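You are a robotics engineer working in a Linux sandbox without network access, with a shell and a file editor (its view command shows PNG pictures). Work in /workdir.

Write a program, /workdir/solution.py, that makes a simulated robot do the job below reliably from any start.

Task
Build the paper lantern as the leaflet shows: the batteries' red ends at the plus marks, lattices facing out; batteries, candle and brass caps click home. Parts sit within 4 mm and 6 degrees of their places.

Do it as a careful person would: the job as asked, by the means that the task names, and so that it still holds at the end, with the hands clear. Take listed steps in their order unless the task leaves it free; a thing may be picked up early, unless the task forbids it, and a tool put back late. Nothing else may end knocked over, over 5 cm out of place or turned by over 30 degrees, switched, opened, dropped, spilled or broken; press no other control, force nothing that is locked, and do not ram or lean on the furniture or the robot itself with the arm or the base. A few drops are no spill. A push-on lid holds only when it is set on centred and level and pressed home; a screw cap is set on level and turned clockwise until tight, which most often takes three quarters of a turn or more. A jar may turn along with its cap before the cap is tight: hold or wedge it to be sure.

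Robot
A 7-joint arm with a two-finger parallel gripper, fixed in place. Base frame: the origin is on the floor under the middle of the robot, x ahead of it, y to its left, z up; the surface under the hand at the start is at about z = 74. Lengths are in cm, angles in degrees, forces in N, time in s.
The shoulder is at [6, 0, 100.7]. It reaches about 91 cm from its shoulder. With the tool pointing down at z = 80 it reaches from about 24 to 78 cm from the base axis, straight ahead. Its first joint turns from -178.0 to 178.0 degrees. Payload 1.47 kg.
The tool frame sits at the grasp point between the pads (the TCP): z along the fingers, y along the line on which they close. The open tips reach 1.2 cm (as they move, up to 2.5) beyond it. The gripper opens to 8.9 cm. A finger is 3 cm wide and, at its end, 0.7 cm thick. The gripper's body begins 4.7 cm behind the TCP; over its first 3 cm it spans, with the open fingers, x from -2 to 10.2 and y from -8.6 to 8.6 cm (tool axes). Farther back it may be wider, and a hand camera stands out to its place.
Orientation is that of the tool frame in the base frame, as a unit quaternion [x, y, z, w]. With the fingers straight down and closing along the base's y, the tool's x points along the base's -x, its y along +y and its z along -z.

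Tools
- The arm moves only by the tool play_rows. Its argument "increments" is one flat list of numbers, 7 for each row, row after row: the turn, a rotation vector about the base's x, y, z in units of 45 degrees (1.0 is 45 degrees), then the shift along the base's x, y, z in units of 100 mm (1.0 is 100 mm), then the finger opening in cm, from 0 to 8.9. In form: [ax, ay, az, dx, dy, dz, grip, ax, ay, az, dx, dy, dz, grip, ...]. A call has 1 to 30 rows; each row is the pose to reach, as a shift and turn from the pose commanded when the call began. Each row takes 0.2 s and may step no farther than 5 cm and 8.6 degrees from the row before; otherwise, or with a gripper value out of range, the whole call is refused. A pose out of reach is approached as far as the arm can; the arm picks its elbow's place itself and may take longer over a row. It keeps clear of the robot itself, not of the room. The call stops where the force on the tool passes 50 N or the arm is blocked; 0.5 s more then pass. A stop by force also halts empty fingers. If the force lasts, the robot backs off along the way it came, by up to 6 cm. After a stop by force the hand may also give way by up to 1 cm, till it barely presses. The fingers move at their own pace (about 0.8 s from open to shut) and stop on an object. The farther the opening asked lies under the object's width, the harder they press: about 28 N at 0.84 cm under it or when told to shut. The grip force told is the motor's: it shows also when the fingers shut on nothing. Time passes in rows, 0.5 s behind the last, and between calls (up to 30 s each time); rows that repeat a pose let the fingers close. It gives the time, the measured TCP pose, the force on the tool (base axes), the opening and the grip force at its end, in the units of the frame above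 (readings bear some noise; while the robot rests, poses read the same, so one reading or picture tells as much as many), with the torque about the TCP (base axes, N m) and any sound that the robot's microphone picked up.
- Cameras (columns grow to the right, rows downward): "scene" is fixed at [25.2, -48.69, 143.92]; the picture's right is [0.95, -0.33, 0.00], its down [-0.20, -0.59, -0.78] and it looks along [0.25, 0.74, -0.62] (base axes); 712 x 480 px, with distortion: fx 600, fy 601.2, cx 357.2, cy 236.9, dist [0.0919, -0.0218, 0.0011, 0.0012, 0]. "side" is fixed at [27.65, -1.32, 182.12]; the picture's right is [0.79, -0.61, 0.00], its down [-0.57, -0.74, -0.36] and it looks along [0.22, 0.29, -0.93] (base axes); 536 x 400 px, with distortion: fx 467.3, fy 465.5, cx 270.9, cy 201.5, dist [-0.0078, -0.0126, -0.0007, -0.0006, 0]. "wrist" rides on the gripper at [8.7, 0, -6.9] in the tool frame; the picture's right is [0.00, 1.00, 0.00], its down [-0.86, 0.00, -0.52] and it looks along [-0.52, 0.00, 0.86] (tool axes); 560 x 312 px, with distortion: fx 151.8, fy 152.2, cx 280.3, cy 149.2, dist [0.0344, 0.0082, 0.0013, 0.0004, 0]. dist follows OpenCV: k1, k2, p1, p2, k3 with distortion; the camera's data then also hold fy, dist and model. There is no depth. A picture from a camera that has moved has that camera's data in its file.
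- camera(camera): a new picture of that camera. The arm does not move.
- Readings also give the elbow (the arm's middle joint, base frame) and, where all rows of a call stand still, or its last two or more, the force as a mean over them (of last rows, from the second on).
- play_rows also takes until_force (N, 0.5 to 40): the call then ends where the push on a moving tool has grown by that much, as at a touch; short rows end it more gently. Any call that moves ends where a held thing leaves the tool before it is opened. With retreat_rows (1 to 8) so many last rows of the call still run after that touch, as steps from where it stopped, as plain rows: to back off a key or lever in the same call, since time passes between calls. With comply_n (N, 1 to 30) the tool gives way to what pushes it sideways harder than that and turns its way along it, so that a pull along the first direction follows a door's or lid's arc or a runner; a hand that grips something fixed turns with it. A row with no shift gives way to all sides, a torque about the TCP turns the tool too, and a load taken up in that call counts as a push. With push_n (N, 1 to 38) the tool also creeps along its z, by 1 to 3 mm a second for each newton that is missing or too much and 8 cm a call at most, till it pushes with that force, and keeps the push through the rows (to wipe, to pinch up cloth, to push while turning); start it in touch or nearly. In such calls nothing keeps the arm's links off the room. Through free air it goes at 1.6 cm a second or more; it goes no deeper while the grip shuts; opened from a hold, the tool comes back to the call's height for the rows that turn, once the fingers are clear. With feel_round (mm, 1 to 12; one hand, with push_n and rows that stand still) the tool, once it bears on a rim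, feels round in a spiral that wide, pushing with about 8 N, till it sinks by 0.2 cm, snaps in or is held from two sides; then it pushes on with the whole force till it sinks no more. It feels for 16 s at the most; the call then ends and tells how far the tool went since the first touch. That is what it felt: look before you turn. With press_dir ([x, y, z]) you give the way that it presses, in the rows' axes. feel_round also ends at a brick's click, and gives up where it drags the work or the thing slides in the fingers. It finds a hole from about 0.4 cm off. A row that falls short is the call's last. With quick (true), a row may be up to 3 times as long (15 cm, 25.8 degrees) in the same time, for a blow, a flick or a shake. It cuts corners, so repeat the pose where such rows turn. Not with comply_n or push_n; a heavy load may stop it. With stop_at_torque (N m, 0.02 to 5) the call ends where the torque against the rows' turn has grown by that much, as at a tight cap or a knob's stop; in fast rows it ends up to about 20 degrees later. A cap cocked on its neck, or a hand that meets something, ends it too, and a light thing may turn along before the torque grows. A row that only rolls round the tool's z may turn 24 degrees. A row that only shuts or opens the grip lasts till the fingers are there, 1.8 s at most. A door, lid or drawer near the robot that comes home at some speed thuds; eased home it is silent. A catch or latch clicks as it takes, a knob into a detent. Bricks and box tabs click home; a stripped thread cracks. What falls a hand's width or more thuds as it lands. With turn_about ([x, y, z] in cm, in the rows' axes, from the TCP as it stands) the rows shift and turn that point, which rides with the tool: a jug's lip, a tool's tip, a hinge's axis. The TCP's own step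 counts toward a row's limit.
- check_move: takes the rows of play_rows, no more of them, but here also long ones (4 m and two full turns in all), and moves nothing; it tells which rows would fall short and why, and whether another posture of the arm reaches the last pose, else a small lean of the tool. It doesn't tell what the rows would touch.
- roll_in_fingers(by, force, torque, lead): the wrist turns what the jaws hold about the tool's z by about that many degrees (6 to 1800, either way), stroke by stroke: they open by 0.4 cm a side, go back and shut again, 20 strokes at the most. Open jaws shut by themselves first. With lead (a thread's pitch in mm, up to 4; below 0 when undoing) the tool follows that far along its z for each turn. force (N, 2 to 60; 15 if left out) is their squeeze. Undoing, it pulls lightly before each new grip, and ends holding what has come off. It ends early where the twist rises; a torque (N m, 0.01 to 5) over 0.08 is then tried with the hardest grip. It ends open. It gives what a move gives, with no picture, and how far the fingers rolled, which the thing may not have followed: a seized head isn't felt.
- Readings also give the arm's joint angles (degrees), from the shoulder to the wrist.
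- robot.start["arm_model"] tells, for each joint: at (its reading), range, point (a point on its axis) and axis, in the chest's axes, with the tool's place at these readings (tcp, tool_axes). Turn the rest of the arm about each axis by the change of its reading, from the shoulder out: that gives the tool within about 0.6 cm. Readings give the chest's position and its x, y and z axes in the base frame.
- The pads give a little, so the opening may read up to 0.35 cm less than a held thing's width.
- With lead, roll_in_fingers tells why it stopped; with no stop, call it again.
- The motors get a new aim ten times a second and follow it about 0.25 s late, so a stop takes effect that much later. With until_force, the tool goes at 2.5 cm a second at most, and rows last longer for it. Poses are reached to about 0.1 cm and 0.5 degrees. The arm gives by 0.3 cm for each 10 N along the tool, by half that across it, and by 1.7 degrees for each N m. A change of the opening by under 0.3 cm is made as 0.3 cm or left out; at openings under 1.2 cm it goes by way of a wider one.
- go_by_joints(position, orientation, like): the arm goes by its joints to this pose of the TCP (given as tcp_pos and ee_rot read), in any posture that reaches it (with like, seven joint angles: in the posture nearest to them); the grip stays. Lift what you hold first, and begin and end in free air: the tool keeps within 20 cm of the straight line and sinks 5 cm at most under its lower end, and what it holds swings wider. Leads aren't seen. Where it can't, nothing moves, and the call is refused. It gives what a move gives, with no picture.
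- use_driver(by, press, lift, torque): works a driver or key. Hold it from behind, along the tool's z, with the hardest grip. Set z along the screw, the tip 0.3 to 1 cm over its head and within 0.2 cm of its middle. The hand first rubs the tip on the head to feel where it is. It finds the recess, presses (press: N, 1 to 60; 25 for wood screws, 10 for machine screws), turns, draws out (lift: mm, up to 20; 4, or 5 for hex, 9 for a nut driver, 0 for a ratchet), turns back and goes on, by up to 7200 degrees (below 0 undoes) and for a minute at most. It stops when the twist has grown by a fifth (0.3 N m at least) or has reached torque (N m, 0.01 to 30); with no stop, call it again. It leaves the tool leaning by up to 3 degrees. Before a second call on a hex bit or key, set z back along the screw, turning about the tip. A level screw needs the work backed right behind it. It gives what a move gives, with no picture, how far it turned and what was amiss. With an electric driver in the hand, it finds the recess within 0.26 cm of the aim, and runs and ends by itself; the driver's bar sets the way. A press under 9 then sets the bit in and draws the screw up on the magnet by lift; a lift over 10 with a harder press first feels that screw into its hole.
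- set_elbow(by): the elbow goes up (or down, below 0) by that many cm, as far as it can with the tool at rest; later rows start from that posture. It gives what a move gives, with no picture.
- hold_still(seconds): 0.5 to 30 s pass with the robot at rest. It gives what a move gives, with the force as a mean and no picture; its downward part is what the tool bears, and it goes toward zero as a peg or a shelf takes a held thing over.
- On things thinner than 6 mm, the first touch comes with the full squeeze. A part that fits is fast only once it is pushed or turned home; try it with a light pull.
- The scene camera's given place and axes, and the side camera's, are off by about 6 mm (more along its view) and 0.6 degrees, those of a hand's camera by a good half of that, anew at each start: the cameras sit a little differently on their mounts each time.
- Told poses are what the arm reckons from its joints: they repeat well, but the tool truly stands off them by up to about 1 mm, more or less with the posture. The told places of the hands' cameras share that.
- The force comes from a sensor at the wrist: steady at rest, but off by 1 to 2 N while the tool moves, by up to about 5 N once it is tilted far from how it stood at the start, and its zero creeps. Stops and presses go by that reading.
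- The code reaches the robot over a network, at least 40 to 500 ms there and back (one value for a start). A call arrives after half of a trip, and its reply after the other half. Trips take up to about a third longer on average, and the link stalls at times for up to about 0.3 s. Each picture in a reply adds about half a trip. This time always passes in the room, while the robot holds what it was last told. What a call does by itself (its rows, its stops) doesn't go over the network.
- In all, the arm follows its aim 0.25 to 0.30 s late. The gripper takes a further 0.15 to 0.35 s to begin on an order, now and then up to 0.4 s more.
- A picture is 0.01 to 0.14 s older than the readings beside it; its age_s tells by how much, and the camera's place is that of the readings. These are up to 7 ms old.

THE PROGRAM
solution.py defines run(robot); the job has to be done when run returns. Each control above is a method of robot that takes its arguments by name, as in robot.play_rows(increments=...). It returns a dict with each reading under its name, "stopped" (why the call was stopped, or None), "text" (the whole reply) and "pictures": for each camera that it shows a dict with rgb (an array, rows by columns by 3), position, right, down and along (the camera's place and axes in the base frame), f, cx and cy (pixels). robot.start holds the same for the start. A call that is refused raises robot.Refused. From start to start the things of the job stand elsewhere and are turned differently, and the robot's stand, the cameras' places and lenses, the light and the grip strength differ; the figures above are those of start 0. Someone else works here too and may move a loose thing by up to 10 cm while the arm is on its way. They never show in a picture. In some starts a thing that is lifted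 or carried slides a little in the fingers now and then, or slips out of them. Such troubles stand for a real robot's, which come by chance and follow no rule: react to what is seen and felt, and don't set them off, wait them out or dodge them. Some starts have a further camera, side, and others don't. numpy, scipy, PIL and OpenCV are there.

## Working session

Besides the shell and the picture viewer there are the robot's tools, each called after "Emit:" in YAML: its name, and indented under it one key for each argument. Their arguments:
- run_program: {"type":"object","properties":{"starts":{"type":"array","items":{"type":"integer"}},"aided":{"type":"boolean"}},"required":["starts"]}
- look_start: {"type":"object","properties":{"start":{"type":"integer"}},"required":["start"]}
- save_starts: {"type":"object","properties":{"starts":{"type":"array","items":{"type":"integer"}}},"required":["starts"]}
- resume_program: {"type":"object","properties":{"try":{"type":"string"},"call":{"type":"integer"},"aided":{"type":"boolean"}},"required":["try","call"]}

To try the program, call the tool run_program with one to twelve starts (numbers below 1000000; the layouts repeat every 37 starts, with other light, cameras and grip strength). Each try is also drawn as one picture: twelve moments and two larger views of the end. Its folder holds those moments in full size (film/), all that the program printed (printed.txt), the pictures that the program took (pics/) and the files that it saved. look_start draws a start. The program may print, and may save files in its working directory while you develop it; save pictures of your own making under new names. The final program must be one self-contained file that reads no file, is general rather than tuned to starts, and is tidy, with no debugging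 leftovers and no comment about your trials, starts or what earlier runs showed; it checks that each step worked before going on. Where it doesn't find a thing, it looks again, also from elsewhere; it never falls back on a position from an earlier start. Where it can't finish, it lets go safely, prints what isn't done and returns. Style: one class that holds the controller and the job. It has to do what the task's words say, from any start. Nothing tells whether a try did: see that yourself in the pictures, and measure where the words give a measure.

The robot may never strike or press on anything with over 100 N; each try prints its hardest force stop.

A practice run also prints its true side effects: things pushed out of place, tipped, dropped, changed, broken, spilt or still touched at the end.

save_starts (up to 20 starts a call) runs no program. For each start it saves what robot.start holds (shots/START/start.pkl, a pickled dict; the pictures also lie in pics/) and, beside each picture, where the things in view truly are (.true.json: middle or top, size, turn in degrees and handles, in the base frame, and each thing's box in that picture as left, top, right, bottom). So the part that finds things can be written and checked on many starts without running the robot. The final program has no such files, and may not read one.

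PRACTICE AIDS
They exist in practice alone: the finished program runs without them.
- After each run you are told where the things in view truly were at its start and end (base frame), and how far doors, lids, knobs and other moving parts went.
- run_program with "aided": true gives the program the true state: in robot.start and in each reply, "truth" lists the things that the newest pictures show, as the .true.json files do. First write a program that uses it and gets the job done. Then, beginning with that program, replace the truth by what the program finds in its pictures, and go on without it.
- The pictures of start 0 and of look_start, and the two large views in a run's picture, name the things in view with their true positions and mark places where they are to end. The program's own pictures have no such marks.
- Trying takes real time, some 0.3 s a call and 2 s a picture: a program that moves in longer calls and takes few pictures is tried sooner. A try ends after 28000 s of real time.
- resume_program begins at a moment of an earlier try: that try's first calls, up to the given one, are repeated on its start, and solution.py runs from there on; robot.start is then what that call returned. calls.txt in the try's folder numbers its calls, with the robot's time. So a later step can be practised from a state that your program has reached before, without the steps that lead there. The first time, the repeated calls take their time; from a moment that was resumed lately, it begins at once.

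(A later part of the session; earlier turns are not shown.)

```bash
cd /workdir && cat build.py && cat src/a_geom.py src/b_model.py
```

```text
"usage: build.py final | build.py [stop=NAME] [resume=RUN:CALL]"
import sys,glob
src=''.join(open(f).read() for f in sorted(glob.glob('/workdir/src/*.py')))
if sys.argv[1:]==['final']:
    out=[]
    for l in src.split('\n'):
        if l.endswith('#DEV'): continue
        if l.endswith('#DEDENT'): l=l[4:-len('  #DEDENT')]
        out.append(l)
    src='\n'.join(out)
else:
    c=dict(a.split('=') for a in sys.argv[1:])
    if 'resume' in c: r,n=c['resume'].split(':'); c['resume']=(r,int(n))
    src+=f'\nCONFIG={c!r}\n'+open('/workdir/dev/hook.py').read()
compile(src,'solution.py','exec'); open('/workdir/solution.py','w').write(src); print(len(src.split('\n')),'lines')
"""Builds the paper lantern.

Lengths are in cm, angles in degrees and forces in N. A pose is a 4 x 4 matrix.
Every part has a model made of convex solids. The models are fitted to the edges
in the pictures, and they keep the hand clear of everything that has been seen.
"""
import itertools
import re
from types import SimpleNamespace

import cv2
import numpy as np
from scipy.spatial import ConvexHull, cKDTree
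from scipy.spatial.transform import Rotation

X, Y, Z = np.eye(3)


# ---------------------------------------------------------------- poses

def unit(v):
    v = np.asarray(v, float)
    return v / np.maximum(np.linalg.norm(v, axis=-1, keepdims=True), 1e-12)


def pose(rotation=None, place=(0, 0, 0)):
    T = np.eye(4)
    if rotation is not None:
        T[:3, :3] = rotation
    T[:3, 3] = place
    return T


def shift(x=0.0, y=0.0, z=0.0):
    return pose(None, (x, y, z))


def turn(axis, angle):
    return pose(Rotation.from_rotvec(unit(axis) * np.radians(angle)).as_matrix())


def moved(T, by):
    return shift(*by) @ T


def nudge(v):
    """The pose given by a shift and a rotation vector in degrees."""
    return pose(Rotation.from_rotvec(np.radians(v[3:])).as_matrix(), v[:3])


def inverse(T):
    return pose(T[:3, :3].T, -T[:3, :3].T @ T[:3, 3])


def apply(T, points):
    return np.asarray(points, float) @ T[:3, :3].T + T[:3, 3]


def rotation_between(A, B):
    """The rotation vector, in degrees and base axes, that leads from A to B."""
    return np.degrees(Rotation.from_matrix(B[:3, :3] @ A[:3, :3].T).as_rotvec())


def apart(A, B):
    """The distance and the angle between two poses."""
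    return np.linalg.norm(A[:3, 3] - B[:3, 3]), np.linalg.norm(rotation_between(A, B))


def blend(A, B, share):
    T = nudge(np.r_[0, 0, 0, share * rotation_between(A, B)]) @ A
    T[:3, 3] = A[:3, 3] + share * (B[:3, 3] - A[:3, 3])
    return T


def bearing(v):
    return np.degrees(np.arctan2(v[1], v[0]))


def angle_between(a, b):
    return np.degrees(np.arccos(np.clip(unit(a) @ unit(b), -1, 1)))


def wrap(angle):
    return (angle + 180) % 360 - 180


def flat(x, y, z, yaw):
    return shift(x, y, z) @ turn(Z, yaw)


def hand_pose(place, heading, pitch=0.0):
    """Fingers down with the camera towards the heading; pitch swings the fingers that way."""
    return flat(*place, heading) @ turn(X, 180) @ turn(Y, pitch)


# ---------------------------------------------------------------- shapes

def along_edge(a, b, spacing):
    count = max(1, round(np.linalg.norm(b - a) / spacing))
    return a + (np.arange(count)[:, None] + 0.5) / count * (b - a)


def solid(corners):
    """A convex solid: its planes, its edges with the normals on either side, and points on them."""
    corners = np.unique(np.round(np.asarray(corners, float), 6), axis=0)
    hull = ConvexHull(corners)
    edges = []
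    for face, others in enumerate(hull.neighbors):
        for k, other in enumerate(others):
            n1, n2 = hull.equations[face, :3], hull.equations[other, :3]
            if other > face and n1 @ n2 < 0.99999:
                edges.append((*corners[np.delete(hull.simplices[face], k)], n1, n2))
    _, distinct = np.unique(np.round(hull.equations, 3) + 0.0, axis=0, return_index=True)
    middle = (corners.min(0) + corners.max(0)) / 2
    corners = corners[hull.vertices]
    return SimpleNamespace(corners=corners, planes=hull.equations[distinct], edges=edges, middle=middle,
                           radius=np.linalg.norm(corners - middle, axis=1).max(),
                           skin=np.vstack([corners] + [along_edge(a, b, 0.5) for a, b, _, _ in edges]))


def block(xs, ys, zs):
    """A box; a single number stands for that much to either side."""
    spans = [(-s, s) if np.isscalar(s) else s for s in (xs, ys, zs)]
    return solid(list(itertools.product(*spans)))


def ring(radius, z, count=24):
    a = np.arange(count) * 2 * np.pi / count
    return np.c_[radius * np.cos(a), radius * np.sin(a), np.full(count, z)]


def lathe(profile, count=24):
    """A round solid about z, from pairs of radius and height."""
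    return solid(np.vstack([ring(r, z, count) for r, z in profile]))


def placed(T, body):
    return SimpleNamespace(planes=body.planes @ inverse(T), middle=apply(T, body.middle), radius=body.radius)


def loop(points, normal):
    """A closed line drawn on a face."""
    points = np.asarray(points, float)
    return [(a, b, normal, normal) for a, b in zip(points, np.roll(points, -1, 0))]


def band(radius, z):
    """A line drawn round a cylinder."""
    points = ring(radius, z)
    return [(a, b, normal, normal) for a, b in zip(points, np.roll(points, -1, 0)) for normal in [unit((a + b) * (1, 1, 0))]]


def square(x, y, z, half):
    return [(x - half, y - half, z), (x + half, y - half, z), (x + half, y + half, z), (x - half, y + half, z)]


def depth_in(body, points):
    """How far points lie inside a solid; below zero outside."""
    return -(points @ body.planes[:, :3].T + body.planes[:, 3]).max(-1)


def shape(name, solids, marks=(), plain=(), spacing=0.3, middle=None, **traits):
    """A model, with points spread along the edges that its solids leave in the open.

    marks are further edges; plain solids take up room but have no edges worth looking for.
    """
    rows = []
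    for owner, edges in [(body, body.edges) for body in solids] + [(None, marks)]:
        for a, b, n1, n2 in edges:
            points = along_edge(a, b, spacing)
            free = np.ones(len(points), bool)
            for body in solids:
                if owner is not None and body is not owner:
                    for n, m in ((n1, n2), (n2, n1)):
                        free &= depth_in(body, points + 0.01 * (n - unit(m - (m @ n) * n))) < 0
            sharp = owner is None or n1 @ n2 < 0.7
            rows += [np.r_[p, (b - a) / len(points), n1, n2, sharp] for p in points[free]]
    rows = np.array(rows)
    solids = [*solids, *plain]
    corners = np.vstack([body.corners for body in solids])
    middle = (corners.min(0) + corners.max(0)) / 2 if middle is None else np.array(middle, float)
    return SimpleNamespace(name=name, solids=solids, corners=corners, middle=middle,
                           radius=np.linalg.norm(corners - middle, axis=1).max(),
                           points=rows[:, :3], steps=rows[:, 3:6], n1=rows[:, 6:9], n2=rows[:, 9:12],
                           sharp=rows[:, 12] > 0, **traits)


def joined(base, parts):
    """A model with the edges and solids of further ones, given as (model, pose), added to it."""
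    whole, parts = SimpleNamespace(**vars(base)), [(base, np.eye(4)), *parts]
    whole.solids = [placed(T, body) for model, T in parts for body in model.solids]
    whole.points = np.vstack([apply(T, model.points) for model, T in parts])
    whole.sharp = np.concatenate([model.sharp for model, _ in parts])
    for name in ("steps", "n1", "n2"):
        setattr(whole, name, np.vstack([getattr(model, name) @ T[:3, :3].T for model, T in parts]))
    whole.radius = np.linalg.norm(whole.points - base.middle, axis=1).max()
    return whole


def blocked(solids, eye, points, grow=0.0):
    """Which points the solids hide from the eye; all in the solids' frame."""
    rays = points - eye
    lengths = np.linalg.norm(rays, axis=1)
    rays = rays / lengths[:, None]
    hidden = np.zeros(len(points), bool)
    for body in solids:
        to = body.middle - eye
        near = np.flatnonzero((to @ to - (rays @ to) ** 2 < (body.radius + 2 * abs(grow)) ** 2) & ~hidden)
        if len(near):
            rate = rays[near] @ body.planes[:, :3].T
            rate[np.abs(rate) < 1e-9] = 1e-9
            t = (grow - body.planes[:, :3] @ eye - body.planes[:, 3]) / rate
            enter = np.where(rate < 0, t, 0).max(1)
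            leave = np.minimum(np.where(rate > 0, t, np.inf).min(1), lengths[near])
            hidden[near] = enter < leave
    return hidden


# ---------------------------------------------------------------- the hand

CAMERA_PLACE = np.array([8.7, 0, -6.9])
SIGHT = unit([-0.38, 0, 0.92])
WIDEST = 8.9
HAND_BODY = [
    solid([(sx * x, sy * y, z) for x, y, z in ((2.0, 4.8, -4.6), (2.3, 5.2, -5.5), (3.7, 5.0, -13))
           for sx in (-1, 1) for sy in (-1, 1)]),
    lathe([(5.0, -13), (5.0, -30)], 10),
    block((-5.5, -3), 2.2, (-13, -8.4))]
HAND_CAMERA = [
    solid([(x, y, z) for x, z in ((7.3, -7.6), (10.1, -5.9), (11.6, -8.5), (8.8, -10.2)) for y in (-1.6, 1.6)]),
    solid([(x, y, z) for x, z in ((8, -8.4), (9, -10), (3, -13.8), (3, -12)) for y in (-0.7, 0.7)])]
FINGER_CACHE = {}


def tip_reach(opening):
    """How far the finger tips stand beyond the TCP."""
    return np.sqrt(5.5 ** 2 - ((opening - 1.8) / 2) ** 2) - 3


def hand_solids(opening):
    """Fingers, links and body in the tool frame."""
    opening = round(opening * 20) / 20
    if opening not in FINGER_CACHE:
        y, z = opening / 2, tip_reach(opening)
        elbow_y, elbow_z = np.interp(opening, (0, 3.2, 6, 8.9), (5.1, 6.6, 7.7, 8.6)), z - 7.5
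        outlines = [(1.5, [(y, z), (y + 0.7, z), (y + 0.7, z - 5), (y, z - 5)]),
                    (1.0, [(y + 0.7, z - 1.5), (y + 1.3, z - 1.5), (y + 1.3, z - 5), (y + 0.7, z - 5)]),
                    (1.6, [(y + 0.1, z - 5), (y + 1.6, z - 4.3), (elbow_y, elbow_z + 0.6),
                           (elbow_y, elbow_z - 0.8), (3, -9.5)])]
        FINGER_CACHE[opening] = [solid([(x, side * y, z) for y, z in outline for x in (-half, half)])
                                 for half, outline in outlines for side in (-1, 1)] + HAND_BODY
    return FINGER_CACHE[opening]


# ---------------------------------------------------------------- the parts
#
# Traits of a model:
#   colours: (material, points) that tell it from other things and from itself turned round
#   plan:    (material, x span, y span, weight), how it looks from above at the height plan_z
#   lies:    the ways in which it rests on the ground under that plan
#   twins:   the turns about its z that leave it the same

ROUND = 24
TABLE = 74.0
MAT_TOP = TABLE + 0.8
CORNERS = [(6, 6), (-6, 6), (-6, -6), (6, -6)]


def spots(xs, ys, zs):
    return np.array(list(itertools.product(xs, ys, zs)), float)


def framed(material, x, y, rim):
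    """The plan of a rectangle of some material with none of it round about."""
    return [(material, (-x, x), (-y, y), 1)] + [
        (material, *spans, -0.25) for side in (-1, 1)
        for spans in ((sorted((side * (x + rim), side * (x + 2 * rim))), (-y, y)),
                      ((-x, x), sorted((side * (y + rim), side * (y + 2 * rim)))))]


def turned(lies, step):
    return [turn(Z, yaw) @ T for T in lies for yaw in range(0, 360, step)]


def mat_shape(name, holders, colours):
    """The origin lies in the top face; the holders are towards +y."""
    return shape(name, [block(14.4, 16.4, (-0.8, 0))], plain=holders, spacing=1.0, colours=colours,
                 plan=framed("pale", 14, 16, 1.2), plan_z=0.8, lies=turned([shift(z=0.8)], 90), twins=1)


def post_mat_shape():
    holders = [block((x - 1.3, x + 1.3), (4.9, 7.5), (0, 2)) for x in POST_ROW]
    cradles = [block((7.4, 12.6), (y - 0.4, y + 0.4), (0, 0.4)) for y in (-8.5, -13.5)]
    clips = [block((x - 0.3, x + 0.3), (y + side - 0.15, y + side + 0.15), (0, 1.15))
             for x in (8.1, 11.9) for y in (-8.5, -13.5) for side in (-0.88, 0.88)]
    return mat_shape("mat of the posts", holders + cradles + clips, [("timber", spots(POST_ROW, [6.2], [4, 7, 10]))])


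def panel_mat_shape():
    racks = [block((x - 6.2, x + 6.2), (y - 0.9, y + 0.9), (0, 1.4)) for x in (-7.2, 7.2) for y in (0.5, 7.5)]
    return mat_shape("mat of the panels", racks, [("pink", spots([4.5, 7.2, 9.9], [0.5, 7.5], [4, 8]))])


def leaflet_shape():
    """The origin lies in the lower edge; the board leans back towards +y."""
    board = solid([(x, y + back, z) for x in (-20.5, 20.5) for y, z in ((0, 0), (14.5, 25.1)) for back in (0, 0.3)])
    plan = [("grey", (-20, 20), (0.3, 6), 1), ("table", (-20, 20), (0.3, 6), -0.5), ("grey", (-20, 20), (-3, -0.5), -0.6),
            ("grey", (-24, -21.5), (-1, 0.5), -0.2), ("grey", (21.5, 24), (-1, 0.5), -0.2)]
    return shape("leaflet", [board], spacing=1.5, colours=[("grey", spots(range(-18, 19, 6), [0.4], [0.7]))],
                 plan=plan, plan_z=0, lies=[np.eye(4)], twins=1,
                 room=[solid([(x, y, z) for x in (-23, 23) for y, z in ((-2, 0), (13, 27), (19, 27), (19, 0))])])


def plinth_shape():
    """The origin lies in the top face; the plus marks are towards +x."""
    solids = [block(8, 8, (-2.8, 0)), lathe([(2.0, 0), (2.0, 0.7)])]
    marks = [edge for x, y in CORNERS for edge in loop(square(x, y, 0, 0.625), Z)] + loop(ring(1.6, 0.7), Z)
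    for y in (-3.4, 3.4):
        solids.append(block(2.6, (y - 0.4, y + 0.4), (0, 0.4)))
        solids += [block(sorted((side * 2.62, side * 2.9)), (y - 0.5, y + 0.5), (0, 1.15)) for side in (-1, 1)]
        solids += [block((x - 0.28, x + 0.28), sorted((y + side * 0.75, y + side * 1.01)), (0, 1.15))
                   for x in (-1.9, 1.9) for side in (-1, 1)]
    colours = [("wood", spots([-5, 5], [-1, 1], [0])), ("wood", spots([-2, 2], [-6, 6], [0])),
               ("pink", spots([3.3, 3.7], [-3.4, 3.4], [0.1]))]
    return shape("plinth", solids, marks, colours=colours, plan=framed("wood", 7.5, 7.5, 1.5), plan_z=2.8,
                 lies=turned([shift(z=2.8)], 90), twins=1)


def post_shape():
    """The origin lies in the shoulder; the grooves face +x and +y."""
    body, rim, floor = (0, 12), 0.375, 0.5
    tenon = solid(square(0, 0, 0, 0.58) + square(0, 0, -1.7, 0.58) + square(0, 0, -1.85, 0.43))
    solids = [block((-1, floor), (-1, floor), body), block((floor, 1), (-1, -rim), body),
              block((-1, -rim), (floor, 1), body), block((rim, 1), (rim, 1), body),
              lathe([(0.35, 12), (0.35, 13.9), (0.2, 14.4)], 12), tenon]
    lies = [shift(-5.1, 0, 1) @ turn(Y, 90) @ turn(Z, roll) for roll in range(0, 360, 90)]
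    return shape("post", solids, middle=(0, 0, 5.1), plan=framed("wood", 6.5, 0.8, 0.7), plan_z=1.5, lies=turned(lies, 180),
                 colours=[("timber", spots([0], [0], [2, 4, 6, 8, 10])), ("brass", spots([0], [0], [13.2, 13.8]))],
                 twins=1)


def panel_shape(name, paper):
    """The origin lies in the lower edge; the lattice faces -y."""
    window = [(-4.45, 1), (4.45, 1), (4.45, 10.8), (-4.45, 10.8)]
    marks = [edge for side in (-1, 1) for edge in loop([(x, side * 0.3, z) for x, z in window], side * Y)]
    lies = [shift(z=0.3) @ turn(X, side) @ shift(z=-5.9) for side in (-90, 90)]
    plan = [(paper, (-4, 4), (-4.5, 4.5), 0.5), ("wood", (-5.4, 5.4), (5, 5.8), 0.25),
            ("wood", (-5.4, 5.4), (-5.8, -5), 0.25)]
    return shape(name, [block(5.45, 0.3, (0, 11.8))], marks, plan=plan, plan_z=0.6, lies=turned(lies, 180),
                 colours=[("timber", spots([-4, -2, 0, 2, 4], [0], [11.4]))],
                 twins=1)


def rail_shape():
    """The origin is the middle; the notches face +z."""
    solids = [block(8.4, 1, (-0.6, 0)), block(4.95, 1, (0, 0.6)),
              block((-8.4, -7.05), 1, (0, 0.6)), block((7.05, 8.4), 1, (0, 0.6))]
    marks = [edge for x in (-6, 6) for z, normal in ((0, Z), (-0.6, -Z)) for edge in loop(square(x, 0, z, 0.43), normal)]
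    lies = [shift(z=0.6 + 0.4 * abs(np.sin(np.radians(roll)))) @ turn(X, roll) for roll in range(0, 360, 30)]
    return shape("rail", solids, marks, colours=[("wood", spots([-7.7, -4, -2, 0, 2, 4, 7.7], [0], [0]))],
                 plan=framed("wood", 8, 0.7, 0.8), plan_z=1.2, lies=lies, twins=2)


def roof_shape():
    """The origin lies in the plug's lower face."""
    def outline(z):
        return [(a * p, b * q, z) for p, q in ((5.6, 4.0), (4.0, 5.6)) for a in (-1, 1) for b in (-1, 1)]
    solids = [solid(square(0, 0, 0, 4.7) + square(0, 0, 0.2, 4.9) + square(0, 0, 0.6, 4.9)),
              solid(outline(0.6) + outline(0.9) + square(0, 0, 2.2, 0.9)),
              lathe([(0.88, 2.2), (0.88, 4.2), (0.5, 4.6)], 16)]
    return shape("roof", solids, plan=framed("dark", 5, 5, 1), plan_z=1,
                 lies=[np.eye(4)] + turned([shift(z=0.1) @ turn(X, 7)], 90),
                 colours=[("dark", spots([-3.5, 3.5], [-3.5, 3.5], [1.2])), ("brass", spots([0], [0], [3.2]))],
                 twins=4)


def battery_shape():
    """The origin is the middle; the red end is towards +z."""
    plan = [("red", (1.1, 2.2), (-0.4, 0.4), 0.6), ("dark", (-2.2, 0.5), (-0.4, 0.4), 0.4)]
    return shape("battery", [lathe([(0.68, -2.48), (0.68, 2.38)])], band(0.68, 0.95), spacing=0.2, middle=(0, 0, 0), plan=plan, plan_z=0.7,
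                 colours=[("red", spots([0], [0], [1.5, 1.9])), ("dark", spots([0], [0], [-1.8, -0.8, 0]))],
                 lies=[shift(z=0.7 + abs(tilt) / 30) @ turn(Y, 90 + tilt) for tilt in (0, -14, 14)], twins=ROUND)


def candle_shape():
    """The origin lies in the base."""
    solids = [lathe([(1.5, 0), (1.5, 4.25)]), lathe([(0.3, 4.25), (0.44, 4.9), (0.3, 5.7), (0.1, 6.2)], 10)]
    return shape("candle", solids, middle=(0, 0, 2.1), plan=[("cream", (-1.6, 1.6), (-1.2, 1.2), 1)], plan_z=2,
                 colours=[("cream", spots([-0.7, 0.7], [-0.7, 0.7], [1, 2.5])), ("flame", spots([0], [0], [5.1, 5.5]))],
                 lies=[np.eye(4)] + turned([shift(-2.1, 0, 1.5) @ turn(Y, 90)], 45), twins=ROUND)


def cap_shape():
    """The origin lies in the open end."""
    return shape("cap", [lathe([(0.82, 0), (0.82, 1.2), (0.65, 1.55), (0.3, 1.8)], 20)], spacing=0.15,
                 plan=[("brass", (-0.5, 0.5), (-0.5, 0.5), 1)], plan_z=0.85,
                 colours=[("brass", spots([-0.3, 0.3], [-0.3, 0.3], [0.5, 1.1]))],
                 lies=[np.eye(4)] + turned([shift(-0.85, 0, 0.82) @ turn(Y, 90)], 45), twins=ROUND)


POST_ROW = (-9.5, -3, 3.5, 10)
POST_MAT, PANEL_MAT, LEAFLET = post_mat_shape(), panel_mat_shape(), leaflet_shape()
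PLINTH, POST, RAIL, ROOF = plinth_shape(), post_shape(), rail_shape(), roof_shape()
CREAM_PANEL, RED_PANEL = panel_shape("cream panel", "cream"), panel_shape("red panel", "red")
BATTERY, CANDLE, CAP = battery_shape(), candle_shape(), cap_shape()
RACKED = {
    "mat of the posts": [(POST, shift(x, 6.2, 2)) for x in POST_ROW],
    "mat of the panels": [(model, shift(x, y)) for model, x in ((CREAM_PANEL, -7.2), (RED_PANEL, 7.2))
                          for y in (0.5, 7.5)]}
STOCK = [(POST_MAT, 1), (PANEL_MAT, 1), (LEAFLET, 1), (PLINTH, 1), (ROOF, 1), (RAIL, 4), (CANDLE, 1), (BATTERY, 2),
         (CAP, 4), (POST, 4), (CREAM_PANEL, 2), (RED_PANEL, 2)]


def leaflet_steps():
    """The seats, step by step as the leaflet shows them."""
    def sides(yaws, T):
        return [turn(Z, yaw) @ shift(y=-6) @ T for yaw in yaws]
    steps = [("batteries", BATTERY, [shift(0, y, 1.1) @ turn(Y, 90) for y in (-3.4, 3.4)], 0.75),
             ("candle", CANDLE, [np.eye(4)], 0.7),
             ("posts", POST, sides((0, 90, 180, 270), shift(x=-6)), 1.85),
             ("cream panels", CREAM_PANEL, sides((0, 180), np.eye(4)), 12),
             ("red panels", RED_PANEL, sides((90, 270), np.eye(4)), 12),
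             ("lower rails", RAIL, sides((0, 180), shift(z=12.6)), 2.4),
             ("upper rails", RAIL, sides((90, 270), shift(z=12.6) @ turn(X, 180)), 1.8),
             ("brass caps", CAP, [shift(x, y, 13.2) for x, y in CORNERS], 1.2),
             ("roof", ROOF, [shift(z=12.6)], 0.6)]
    return [(name, [SimpleNamespace(key=(name, k), model=model, pose=T, entry=entry, part=None, tries=0)
                    for k, T in enumerate(poses)]) for name, model, poses, entry in steps]


def way(axes, width, anchor, depth, contacts, least, cost=0.0):
    """A way to take a part: the fingers close along one of the axes (any across z if there are none).

    The anchor is best held that deep behind the tips; at least so many contacts must lie on the pads.
    A way with a cost only serves to move the part to where it can be taken better.
    """
    return SimpleNamespace(axes=axes, width=width, anchor=np.array(anchor, float), depth=depth,
                           contacts=contacts, least=least, cost=cost)


def on_axis(low, high):
    return spots([0], [0], np.arange(low, high + 0.01, 0.1))


TOP_FRAME = way([Y], 0.6, (0, 0, 11.3), 1.1, spots(np.arange(-5, 5.1, 0.25), [0], [11, 11.5]), 14)
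WAYS = {
    "battery": [way(None, 1.4, (0, 0, 0), 0.4, on_axis(-2.3, 2.3), 9),
                way([Z], 5, (0, 0, 0), 0.45, spots([-0.1, 0.1], [-0.1, 0.1], [0]), 4, 1.0)],
    "candle": [way(None, 3, (0, 0, 2.6), 1.0, on_axis(0.2, 4.1), 14)],
    "post": [way([X, Y], 2, (0, 0, 10.5), 1.4, on_axis(7, 11.8), 18)]
    + [way([X, Y], 2, (0, 0, z), 1.0, on_axis(0.2, 11.8), 18, 0.6) for z in (2, 5, 8)],
    "cream panel": [TOP_FRAME], "red panel": [TOP_FRAME],
    "rail": [way([Y], 2, (0, 0, 0), 0.35, spots(np.arange(-4.5, 4.6, 0.25), [0], [-0.4, 0, 0.4]), 9)]
    + [way([turn(X, roll)[:3, 1]], 2.25, (0, 0, 0), 0.5, spots(np.arange(-4.5, 4.6, 0.25), [0], [0]), 9, 1.0)
       for roll in (-22, -11, 11, 22)],
    "cap": [way(None, 1.64, (0, 0, 0.7), 0.5, on_axis(0.1, 1.2), 7),
            way([Z], 1.8, (0, 0, 0.9), 0.55, spots([-0.15, 0.15], [-0.15, 0.15], [0.9]), 4, 1.5)],
    "roof": [way(None, 1.76, (0, 0, 3.4), 0.9, on_axis(2.4, 4.2), 11)]}
LIFT = {"post": 2.8}
RIGHTS_ITSELF = {"cap": 24, "candle": 10, "rail": 12, "battery": 16}
SIDES = {"battery": [True], "candle": [False, True], "cap": [False, True], "post": [True], "rail": [False], "roof": [False]}
PRESSING = {"battery": (0.7, 0), "candle": (4.25, 1.8), "cap": (1.8, 0)}
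WORKING = {"batteries": (1, 1), "candle": (0, 0), "upper rails": (1, 4), "brass caps": (0, 0)}
```

```bash
cd /workdir && cat src/c_fit.py src/d_find.py
```

```text
# ---------------------------------------------------------------- pictures

def ramp(value, none, full):
    return np.clip((value - none) / (full - none), 0, 1)


def materials(rgb):
    """How much each pixel looks like each material, whatever the light and the camera's cast."""
    log = np.log(cv2.GaussianBlur(rgb, (0, 0), 0.7) + 8)
    red, yellow, light = log[..., 0] - log[..., 1], log[..., 1] - log[..., 2], log.mean(2)
    upper = np.s_[:len(rgb) * 55 // 100:2, ::2]
    bright, tint = light[upper] > np.percentile(light[upper], 90) - 0.6, (red + yellow)[upper]
    grey, board = bright & (tint < 0.62), bright & (tint > 0.8)
    white = [np.clip(np.median(c[upper][grey]), usual - 0.05, usual + 0.05) if grey.sum() > 300 else usual
             for c, usual in ((red, 0.18), (yellow, 0.23))]
    red, yellow = red - white[0], yellow - white[1]
    light = light - np.median(light[upper][board if board.sum() > 300 else bright])
    tint, woody = red + yellow, red - 0.75 * yellow - 0.06 * light
    return dict(
        grey=ramp(tint, 0.38, 0.22) * ramp(light, -1.2, -0.8), pale=ramp(tint, 0.38, 0.22) * ramp(light, -0.4, -0.2),
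        table=ramp(tint, 0.3, 0.4) * ramp(woody, 0.1, 0.06) * ramp(light, -0.6, -0.4),
        wood=ramp(woody, 0.05, 0.1) * ramp(woody, 0.5, 0.4) * ramp(red, 0.1, 0.2),
        timber=ramp(red, 0.1, 0.25) * ramp(light, 0.1, -0.2),
        red=ramp(red - yellow, 0.3, 0.5), pink=ramp(red - yellow, 0.22, 0.45),
        dark=ramp(tint, 0.15, 0) * ramp(light, 0, -0.2),
        brass=ramp(yellow - red, 0.2, 0.4), flame=ramp(yellow - red, 0.08, 0.2) * ramp(yellow, 0.15, 0.3),
        cream=ramp(yellow, 0.02, 0.06) * ramp(yellow, 0.26, 0.18) * ramp(red, 0.15, 0.09) * ramp(light, 0, 0.3))


def make_view(picture, tool, opening):
    """A picture of the hand's camera, with all that is needed to measure in it."""
    axes = np.c_[picture["right"], picture["down"], picture["along"]]
    rgb = np.asarray(picture["rgb"])[..., :3].astype(np.float32)
    return SimpleNamespace(
        smooth=cv2.GaussianBlur(rgb, (0, 0), 0.5), tool=tool, opening=opening,
        materials={name: np.uint8(255 * share) for name, share in materials(rgb).items()},
        told=pose(Rotation.from_matrix(axes).as_matrix(), picture["position"]), fix=np.eye(4),
        focal=np.array([picture["f"], picture.get("fy", picture["f"])], float),
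        centre=np.array([picture["cx"], picture["cy"]], float),
        dist=np.array(picture.get("dist", np.zeros(5)), float), size=np.array(rgb.shape[1::-1]))


def camera_of(view):
    return view.told @ view.fix


def to_pixels(view, local):
    """Pixels of points given in the camera's frame; points out of sight go far outside."""
    depth = np.maximum(local[..., 2], 1e-3)
    x, y = local[..., 0] / depth, local[..., 1] / depth
    k1, k2, p1, p2, k3 = view.dist
    r2 = x * x + y * y
    limit = 1.5 * ((view.size / 2 / view.focal) ** 2).sum()
    near = np.minimum(r2, limit)
    gain = 1 + near * (k1 + near * (k2 + near * k3))
    inside = r2 < limit
    u = x * gain + inside * (2 * p1 * x * y + p2 * (r2 + 2 * x * x))
    v = y * gain + inside * (p1 * (r2 + 2 * y * y) + 2 * p2 * x * y)
    return np.clip(np.stack([u, v], -1) * view.focal + view.centre, -3000, 3000)


def project(view, points):
    return to_pixels(view, apply(inverse(camera_of(view)), points))


def in_frame(view, pixels, margin=2):
    return ((pixels > margin) & (pixels < view.size - 1 - margin)).all(-1)


def sample(image, pixels):
    grid = np.ascontiguousarray(pixels, np.float32)
    table = grid.reshape(-1, grid.shape[-2], 2)
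    values = cv2.remap(image, table, None, cv2.INTER_LINEAR, borderMode=cv2.BORDER_REPLICATE)
    return values.reshape(grid.shape[:-1] + image.shape[2:])


def hidden_from(eye, points, screens):
    """Which points lie behind any of the screens, given as (solids, pose)."""
    hidden = np.zeros(len(points), bool)
    ends = points + 0.25 * unit(eye - points)
    for solids, T in screens:
        back = inverse(T)
        hidden |= blocked(solids, apply(back, eye), apply(back, ends), 0.06)
    return hidden


def screens_for(view, model, T, others):
    """The hand and those of the other things that may stand between the camera and a model."""
    eye = camera_of(view)[:3, 3]
    to = apply(T, model.middle) - eye
    screens = [(hand_solids(view.opening), view.tool)]
    for other in others:
        at = apply(other.pose, other.model.middle) - eye
        share = np.clip(at @ to / (to @ to), 0, 1)
        if np.linalg.norm(at - share * to) < other.model.radius + model.radius:
            screens.append((other.model.solids, other.pose))
    return screens


def visible_edges(view, model, T, others=()):
    """The numbers of the model's edge points that the view should show."""
    camera = camera_of(view)[:3, 3]
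    eye = apply(inverse(T), camera)
    look = unit(eye - model.points)
    f1, f2 = (look * model.n1).sum(1), (look * model.n2).sum(1)
    shown = np.flatnonzero((f1 * f2 < 0) | (model.sharp & (f1 > 0.08) & (f2 > 0.08)))
    shown = shown[in_frame(view, project(view, apply(T, model.points[shown])), 4)]
    if len(shown):
        shown = shown[~blocked(model.solids, eye, model.points[shown] + 0.05 * look[shown], -0.01)]
        shown = shown[~hidden_from(camera, apply(T, model.points[shown]), screens_for(view, model, T, others))]
    return shown


CONTRAST = np.array([[0.3, 0.5, 0.2], [0.9, -0.9, 0], [0.3, 0.4, -0.7]], np.float32).T


def edge_search(view, pixels, along, reach):
    """Offsets across each expected edge to the likeliest real edge, and that edge's strength."""
    across = along[:, ::-1] * (1, -1)
    offsets = np.arange(-np.ceil(reach) - 1, np.ceil(reach) + 1.01, 0.5)
    line = pixels[:, None] + offsets[None, :, None] * across[:, None]
    profile = sum(sample(view.smooth, line + k * along[:, None]) for k in (-1, 0, 1)) / 3
    profile = 6 * profile / np.sqrt(profile.mean(1, keepdims=True) + 15) @ CONTRAST
    slope = np.linalg.norm(profile[:, 2:] - profile[:, :-2], axis=2)
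    before, at, after = slope[:, :-2], slope[:, 1:-1], slope[:, 2:]
    offsets = offsets[2:-2]
    merit = ((at >= before) & (at > after)) * at / (at + 4) * np.exp(-0.5 * (offsets / (0.7 * reach)) ** 2)
    rows, best = np.arange(len(pixels)), merit.argmax(1)
    before, at, after = before[rows, best], at[rows, best], after[rows, best]
    fine = 0.25 * (before - after) / np.minimum(before - 2 * at + after, -1e-6)
    return offsets[best] + np.clip(fine, -0.25, 0.25), np.where(merit[rows, best] > 0, at, 0), across


def edge_terms(view, model, T, shown, pivot, reach):
    """Per edge point: its miss in pixels, its length, its clearness and how part and camera move it."""
    to_camera = inverse(camera_of(view))
    world = apply(T, model.points[shown])
    local = apply(to_camera, world)
    around = to_pixels(view, local[:, None] + 0.01 * np.eye(4, 3))
    pixels, lens = around[:, 3], (around[:, :3] - around[:, 3:]) / 0.01
    step = np.einsum("nji,nj->ni", lens, model.steps[shown] @ (to_camera @ T)[:3, :3].T)
    miss, strength, across = edge_search(view, pixels, unit(step), reach)
    pull = np.einsum("ni,nji->nj", across, lens)
    own = pull @ (to_camera @ pivot)[:3, :3]
    slopes = np.c_[own, np.radians(np.cross(apply(inverse(pivot), world), own)),
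                   -pull, -np.radians(np.cross(local, pull))]
    return miss, np.minimum(np.linalg.norm(step, axis=1), 5), strength ** 2 / (strength ** 2 + 9), slopes


def fit(model, T, views, spread, others=(), reaches=(6, 4, 3, 2, 1.5, 1.5), pivot=None, camera_spread=None):
    """Moves a model until its edges lie on those in the views.

    spread says how far the pose may be off along and about the axes of the pivot.
    With camera_spread, the correction of the views' common camera is found too.
    """
    free = 6 if camera_spread is None else 12
    prior = np.diag(1 / np.r_[spread, camera_spread if free == 12 else []] ** 2)
    pivot = T if pivot is None else pivot
    on_pivot, total, chosen = inverse(pivot) @ T, np.zeros(free), None
    for count, reach in enumerate(reaches):
        if count % 3 == 0:
            chosen = [(view, shown) for view in views for shown in [visible_edges(view, model, T, others)] if len(shown)]
        if not chosen:
            return SimpleNamespace(model=model, pose=T, score=0.0, seen=0.0, error=np.asarray(spread, float))
        miss, length, clear, J = map(np.concatenate, zip(
            *(edge_terms(view, model, T, shown, pivot, reach) for view, shown in chosen)))
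        J, change = J[:, :free], np.zeros(free)
        for _ in range(4):
            weight = length * clear / (1 + ((miss - J @ change) / (0.3 * reach)) ** 2) ** 2 / reach ** 2
            normal = J.T @ (weight[:, None] * J) + prior
            change = np.linalg.solve(normal, J.T @ (weight * miss) - prior @ total)
        total += change
        pivot = pivot @ nudge(change[:6])
        T = pivot @ on_pivot
        if free == 12:
            fix = views[0].fix @ nudge(change[6:])
            for view in views:
                view.fix = fix
    agree = clear * np.exp(-0.5 * ((miss - J @ change) / 0.6) ** 2)
    return SimpleNamespace(model=model, pose=T, score=(length * agree).sum() / length.sum(), seen=length.sum(),
                           error=np.sqrt(np.diag(np.linalg.inv(normal)))[:6])


def colour_match(model, T, views, others=()):
    """How well the views show the model's colours at this pose, from 0 to 1."""
    points = apply(T, np.vstack([group for _, group in model.colours]))
    owner = np.repeat(np.arange(len(model.colours)), [len(group) for _, group in model.colours])
    total, weight = np.full(len(model.colours), 0.004), np.full(len(model.colours), 0.01)
    for view in views:
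        eye, pixels = camera_of(view)[:3, 3], project(view, points)
        shown = in_frame(view, pixels) & ~hidden_from(eye, points, screens_for(view, model, T, others))
        trust = shown * (20 / np.linalg.norm(points - eye, axis=1)) ** 2
        for k, (material, _) in enumerate(model.colours):
            total[k] += trust[owner == k] @ sample(view.materials[material], pixels[owner == k]) / 255
            weight[k] += trust[owner == k].sum()
    return (total / weight).mean()


# ---------------------------------------------------------------- finding things

MAP_SCALE = 3
ROUGH, LOOSE, RESTING = (0.7, 0.7, 0.4, 10, 10, 15), (0.4, 0.4, 0.3, 5, 5, 6), (0.4, 0.4, 0.02, 0.4, 0.4, 6)
FLAT, IN_RACK = (2, 2, 0.05, 0.2, 0.2, 5), (0.3, 0.3, 0.04, 1.5, 1.5, 2)
NUMBERS = itertools.count()


def thing(model, T, carrier=None):
    """Something on the table; one that sits in a carrier (a mat or the plinth) moves with it."""
    return SimpleNamespace(number=next(NUMBERS), model=model, pose=T, carrier=carrier,
                           lost=False, views=[], failures=0, moves=0)


def middle_of(item):
    return apply(item.pose, item.model.middle)


def is_mat(item):
    return item.model.name in RACKED


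def twin_near(model, T, reference):
    """The pose among those that look the same which is nearest to the reference."""
    R = T[:3, :3].T @ reference[:3, :3]
    roll = np.degrees(np.arctan2(R[1, 0] - R[0, 1], R[0, 0] + R[1, 1]))
    step = 360 / model.twins
    return T @ turn(Z, roll if model.twins == ROUND else step * round(roll / step))


def misfit(model, A, B):
    """How far any corner of a model is from one pose to the other."""
    return np.linalg.norm(apply(twin_near(model, A, B), model.corners) - apply(B, model.corners), axis=1).max()


def is_large(model):
    return model.radius > 11


def on_table(model, T):
    """A large thing's pose, made level and put down on the table."""
    return flat(*T[:2, 3], TABLE - model.corners[:, 2].min(), bearing(T[:3, 0]))


def overlap(a, b):
    """Whether two things take up the same room."""
    cores = [(apply(inverse(q.pose) @ p.pose, np.vstack([group for _, group in p.model.colours])), q)
             for p, q in ((a, b), (b, a))]
    return any(depth_in(body, points).max() > -0.1 for points, q in cores for body in q.model.solids)


def ground_height(points, things):
    """The height of the table, mat or plinth under each point."""
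    points = np.atleast_2d(points)
    height = np.full(len(points), TABLE)
    for item in things:
        if is_mat(item) or item.model is PLINTH:
            local = apply(inverse(item.pose), np.c_[points[:, :2], np.full(len(points), item.pose[2, 3] - 0.4)])
            height = np.where(depth_in(item.model.solids[0], local) > 0, np.maximum(height, item.pose[2, 3]), height)
    return height


def uncovered(view, others):
    """A mask of the pixels that show neither the hand nor a known thing other than a mat."""
    mask = np.ones(view.smooth.shape[:2], np.uint8)
    screens = [(hand_solids(view.opening), view.tool)] + [(o.model.solids, o.pose) for o in others if not is_mat(o)]
    for solids, T in screens:
        to_camera = inverse(camera_of(view)) @ T
        for body in solids:
            local = apply(to_camera, body.skin)
            local = local[local[:, 2] > 0.5]
            if len(local) > 2:
                cv2.fillConvexPoly(mask, cv2.convexHull(np.round(to_pixels(view, local)).astype(np.int32)), 0)
    return cv2.erode(mask, np.ones((3, 3))).astype(np.float32)


def map_points(centre, half, height):
    steps = np.arange(-half, half, 1 / MAP_SCALE)
    x, y = np.meshgrid(centre[0] + steps, centre[1] + steps)
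    return np.dstack([x, y, np.broadcast_to(height, x.shape)])


def overhead(views, points, names, others):
    """Maps of some materials at a grid of points, drawn from all views that show them."""
    maps = {name: np.full(points.shape[:2], 0.002, np.float32) for name in names}
    weight = np.full(points.shape[:2], 0.01, np.float32)
    for view in views:
        local = apply(inverse(camera_of(view)), points).astype(np.float32)
        pixels = to_pixels(view, local)
        trust = in_frame(view, pixels) * sample(uncovered(view, others), pixels) * 900 / (local ** 2).sum(2)
        weight += trust
        for name in names:
            maps[name] += trust * sample(view.materials[name], pixels) / 255
    return {name: maps[name] / weight for name in names}


def table_outline(views, centre, half):
    """The corners of the table top, as far as the views show it."""
    points = map_points(centre, half, TABLE)
    maps = overhead(views, points, ("table", "pale"), [])
    top = cv2.morphologyEx((maps["table"] + maps["pale"] > 0.6).astype(np.uint8), cv2.MORPH_OPEN, np.ones((4, 4)))
    count, labels, stats, _ = cv2.connectedComponentsWithStats(top)
    if count < 2:
        return None
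    found = points[labels == 1 + stats[1:, cv2.CC_STAT_AREA].argmax()]
    return cv2.convexHull(found[:, :2].astype(np.float32))


def proposals(model, views, others, table, centre, half, count):
    """The places and turns on the table where the views look most like the model's plan."""
    points = map_points(centre, half, TABLE)
    ground = ground_height(points.reshape(-1, 3), others).reshape(points.shape[:2])
    points[..., 2] = (TABLE if is_large(model) else ground) + model.plan_z
    names = {material for material, *_ in model.plan}
    maps = overhead(views, points, names, [other for other in others if "wood" in names or other.model is not PLINTH])
    top = np.zeros(points.shape[:2], np.uint8)
    cv2.fillConvexPoly(top, np.round((table - points[0, 0, :2]) * MAP_SCALE).astype(np.int32), 1)
    possible = cv2.dilate(top, np.ones((7, 7))) * ((ground == TABLE) | (not is_large(model)))
    maps = {name: values * possible for name, values in maps.items()}
    size = max(np.hypot(np.abs(xs).max(), np.abs(ys).max()) for _, xs, ys, _ in model.plan)
    steps = np.arange(-np.ceil(size * MAP_SCALE), np.ceil(size * MAP_SCALE) + 1) / MAP_SCALE
    grid = np.dstack(np.meshgrid(steps, steps, 0))
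    best, best_yaw = np.full(top.shape, -1.0), np.zeros(top.shape)
    whole = 360 if model in (BATTERY, LEAFLET) else 180
    for yaw in np.linspace(0, whole, int(whole * min(size, 10) / 50) + 1, endpoint=False):
        x, y, _ = apply(turn(Z, -yaw), grid).transpose(2, 0, 1)
        kernels = dict.fromkeys(maps, 0)
        for material, xs, ys, weight in model.plan:
            inside = (x >= xs[0]) & (x <= xs[1]) & (y >= ys[0]) & (y <= ys[1])
            kernels[material] = kernels[material] + weight * inside / inside.sum()
        score = sum(cv2.filter2D(maps[name], -1, kernels[name], borderType=cv2.BORDER_CONSTANT) for name in maps)
        best_yaw[score > best] = yaw
        best = np.maximum(best, score)
    found = []
    while len(found) < count and best.max() > 0.3:
        at = np.unravel_index(best.argmax(), best.shape)
        found.append(flat(*points[at][:2], points[at][2] - model.plan_z, best_yaw[at]))
        best[np.linalg.norm(points[..., :2] - points[at][:2], axis=2) < max(1.5, min(size / 2.5, 8))] = -1
    return found


def judged(result, views, others):
    """Adds to a fit how well its colours agree, and its worth as a whole."""
    result.views, result.colour = views, colour_match(result.model, result.pose, views, others)
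    result.worth = result.score * (0.25 + 0.75 * result.colour)
    return result


def heights_above(points, others):
    """How far each point lies above the table or whatever else is under it."""
    under = np.full(len(points), TABLE)
    for body in [placed(other.pose, body) for other in others for body in other.model.solids]:
        if np.linalg.norm((points - body.middle)[:, :2], axis=1).min() < body.radius:
            up = np.where(np.abs(body.planes[:, 2]) < 1e-9, 1e-9, body.planes[:, 2])
            z = -(points[:, :2] @ body.planes[:, :2].T + body.planes[:, 3]) / up
            top, bottom = np.where(up > 0, z, np.inf).min(1), np.where(up < 0, z, -np.inf).max(1)
            under = np.where((top > bottom) & (top < points[:, 2] + 0.35), np.maximum(under, top), under)
    return points[:, 2] - under


def settled(model, T, others):
    """The pose to which a thing sinks and tips if it is let go just there."""
    middle = apply(T, model.middle)
    points = apply(T, np.vstack([model.points, model.corners]))
    tips = spots(np.arange(-8, 8.1, 0.5), np.arange(-8, 8.1, 0.5), [0])
    drops = (heights_above(points, others) + np.radians(tips) @ np.cross(points - middle, Z).T).min(1)
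    k = np.argmax(drops - 1e-3 * np.abs(tips).sum(1))
    return shift(*(middle - drops[k] * Z)) @ nudge(np.r_[0, 0, 0, tips[k]]) @ shift(*-middle) @ T


def agreement(model, T, view, others):
    """How well one view shows a model's edges at this very pose."""
    return fit(model, T, [view], [0.01] * 6, others, (1.5,)).score


def fit_level(model, T, views, spread, others, reaches=(4, 3, 2, 1.5)):
    """A judged fit; the spread is given for the base's axes through the model's middle."""
    return judged(fit(model, T, views, spread, others, reaches, shift(*apply(T, model.middle))), views, others)


def best_of(results):
    return max(results, key=lambda result: result.worth)


def locate(model, T, views, others):
    """Measures a loose thing: the fit is shaken out of false minima, then set on what carries it."""
    best = fit_level(model, T, views, LOOSE, others)
    for _ in range(3):
        sight = unit(apply(best.pose, model.middle) - camera_of(views[-1])[:3, 3])
        rival = best_of(fit_level(model, moved(best.pose, by * axis), views, LOOSE, others)
                        for axis in (*best.pose[:3, :3].T, sight) for by in (-0.9, -0.45, 0.45, 0.9))
        best, gain = best_of([best, rival]), rival.worth - best.worth
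        if gain < 0.03:
            break
    resting = best_of(fit_level(model, settled(model, moved(best.pose, -by * sight), others), views, RESTING, others)
                      for by in (0, 0.6))
    resting = fit_level(model, settled(model, resting.pose, others), views, RESTING, others)
    return resting if resting.worth > 0.88 * best.worth else best


def identify(model, plan, views, others):
    """The best fit among all the ways in which the model may rest under a plan's pose."""
    spread, reaches = (FLAT, (8, 6, 4, 3, 2)) if is_large(model) else (ROUGH, (5, 3, 2))
    tried = sorted((fit_level(model, plan @ lie, views, spread, others, reaches) for lie in model.lies), key=lambda r: -r.worth)
    best = best_of(fit_level(model, result.pose, views, spread, others, (3, 2, 1.5, 1.5)) for result in tried[:3])
    return best if is_large(model) else locate(model, best.pose, views, others)


def search(model, views, others, table, centre, half, wanted):
    """Up to so many things of one model that the views show and that are not among the others."""
    found = []
    for plan in proposals(model, views, others, table, centre, half, wanted + 2):
        near = sorted(views, key=lambda view: -len(visible_edges(view, model, plan @ model.lies[0], others))
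                      / np.linalg.norm(camera_of(view)[:3, 3] - plan[:3, 3]))[:3]
        found.append(identify(model, plan, near, others))
    chosen = []
    for result in sorted(found, key=lambda r: -r.worth):
        distinct = not any(overlap(result, other) for other in chosen + list(others) if other.model is model)
        if distinct and result.score > 0.25 and result.colour > 0.35 and len(chosen) < wanted:
            chosen.append(result)
    return chosen


def plan_under(item, others):
    """The pose of the plan that belongs to a resting thing."""
    middle = middle_of(item)
    lengthwise = item.pose[:3, 2 if item.model.twins == ROUND or item.model is POST else 0]
    return flat(*middle[:2], ground_height(middle, others)[0], bearing(lengthwise))
```

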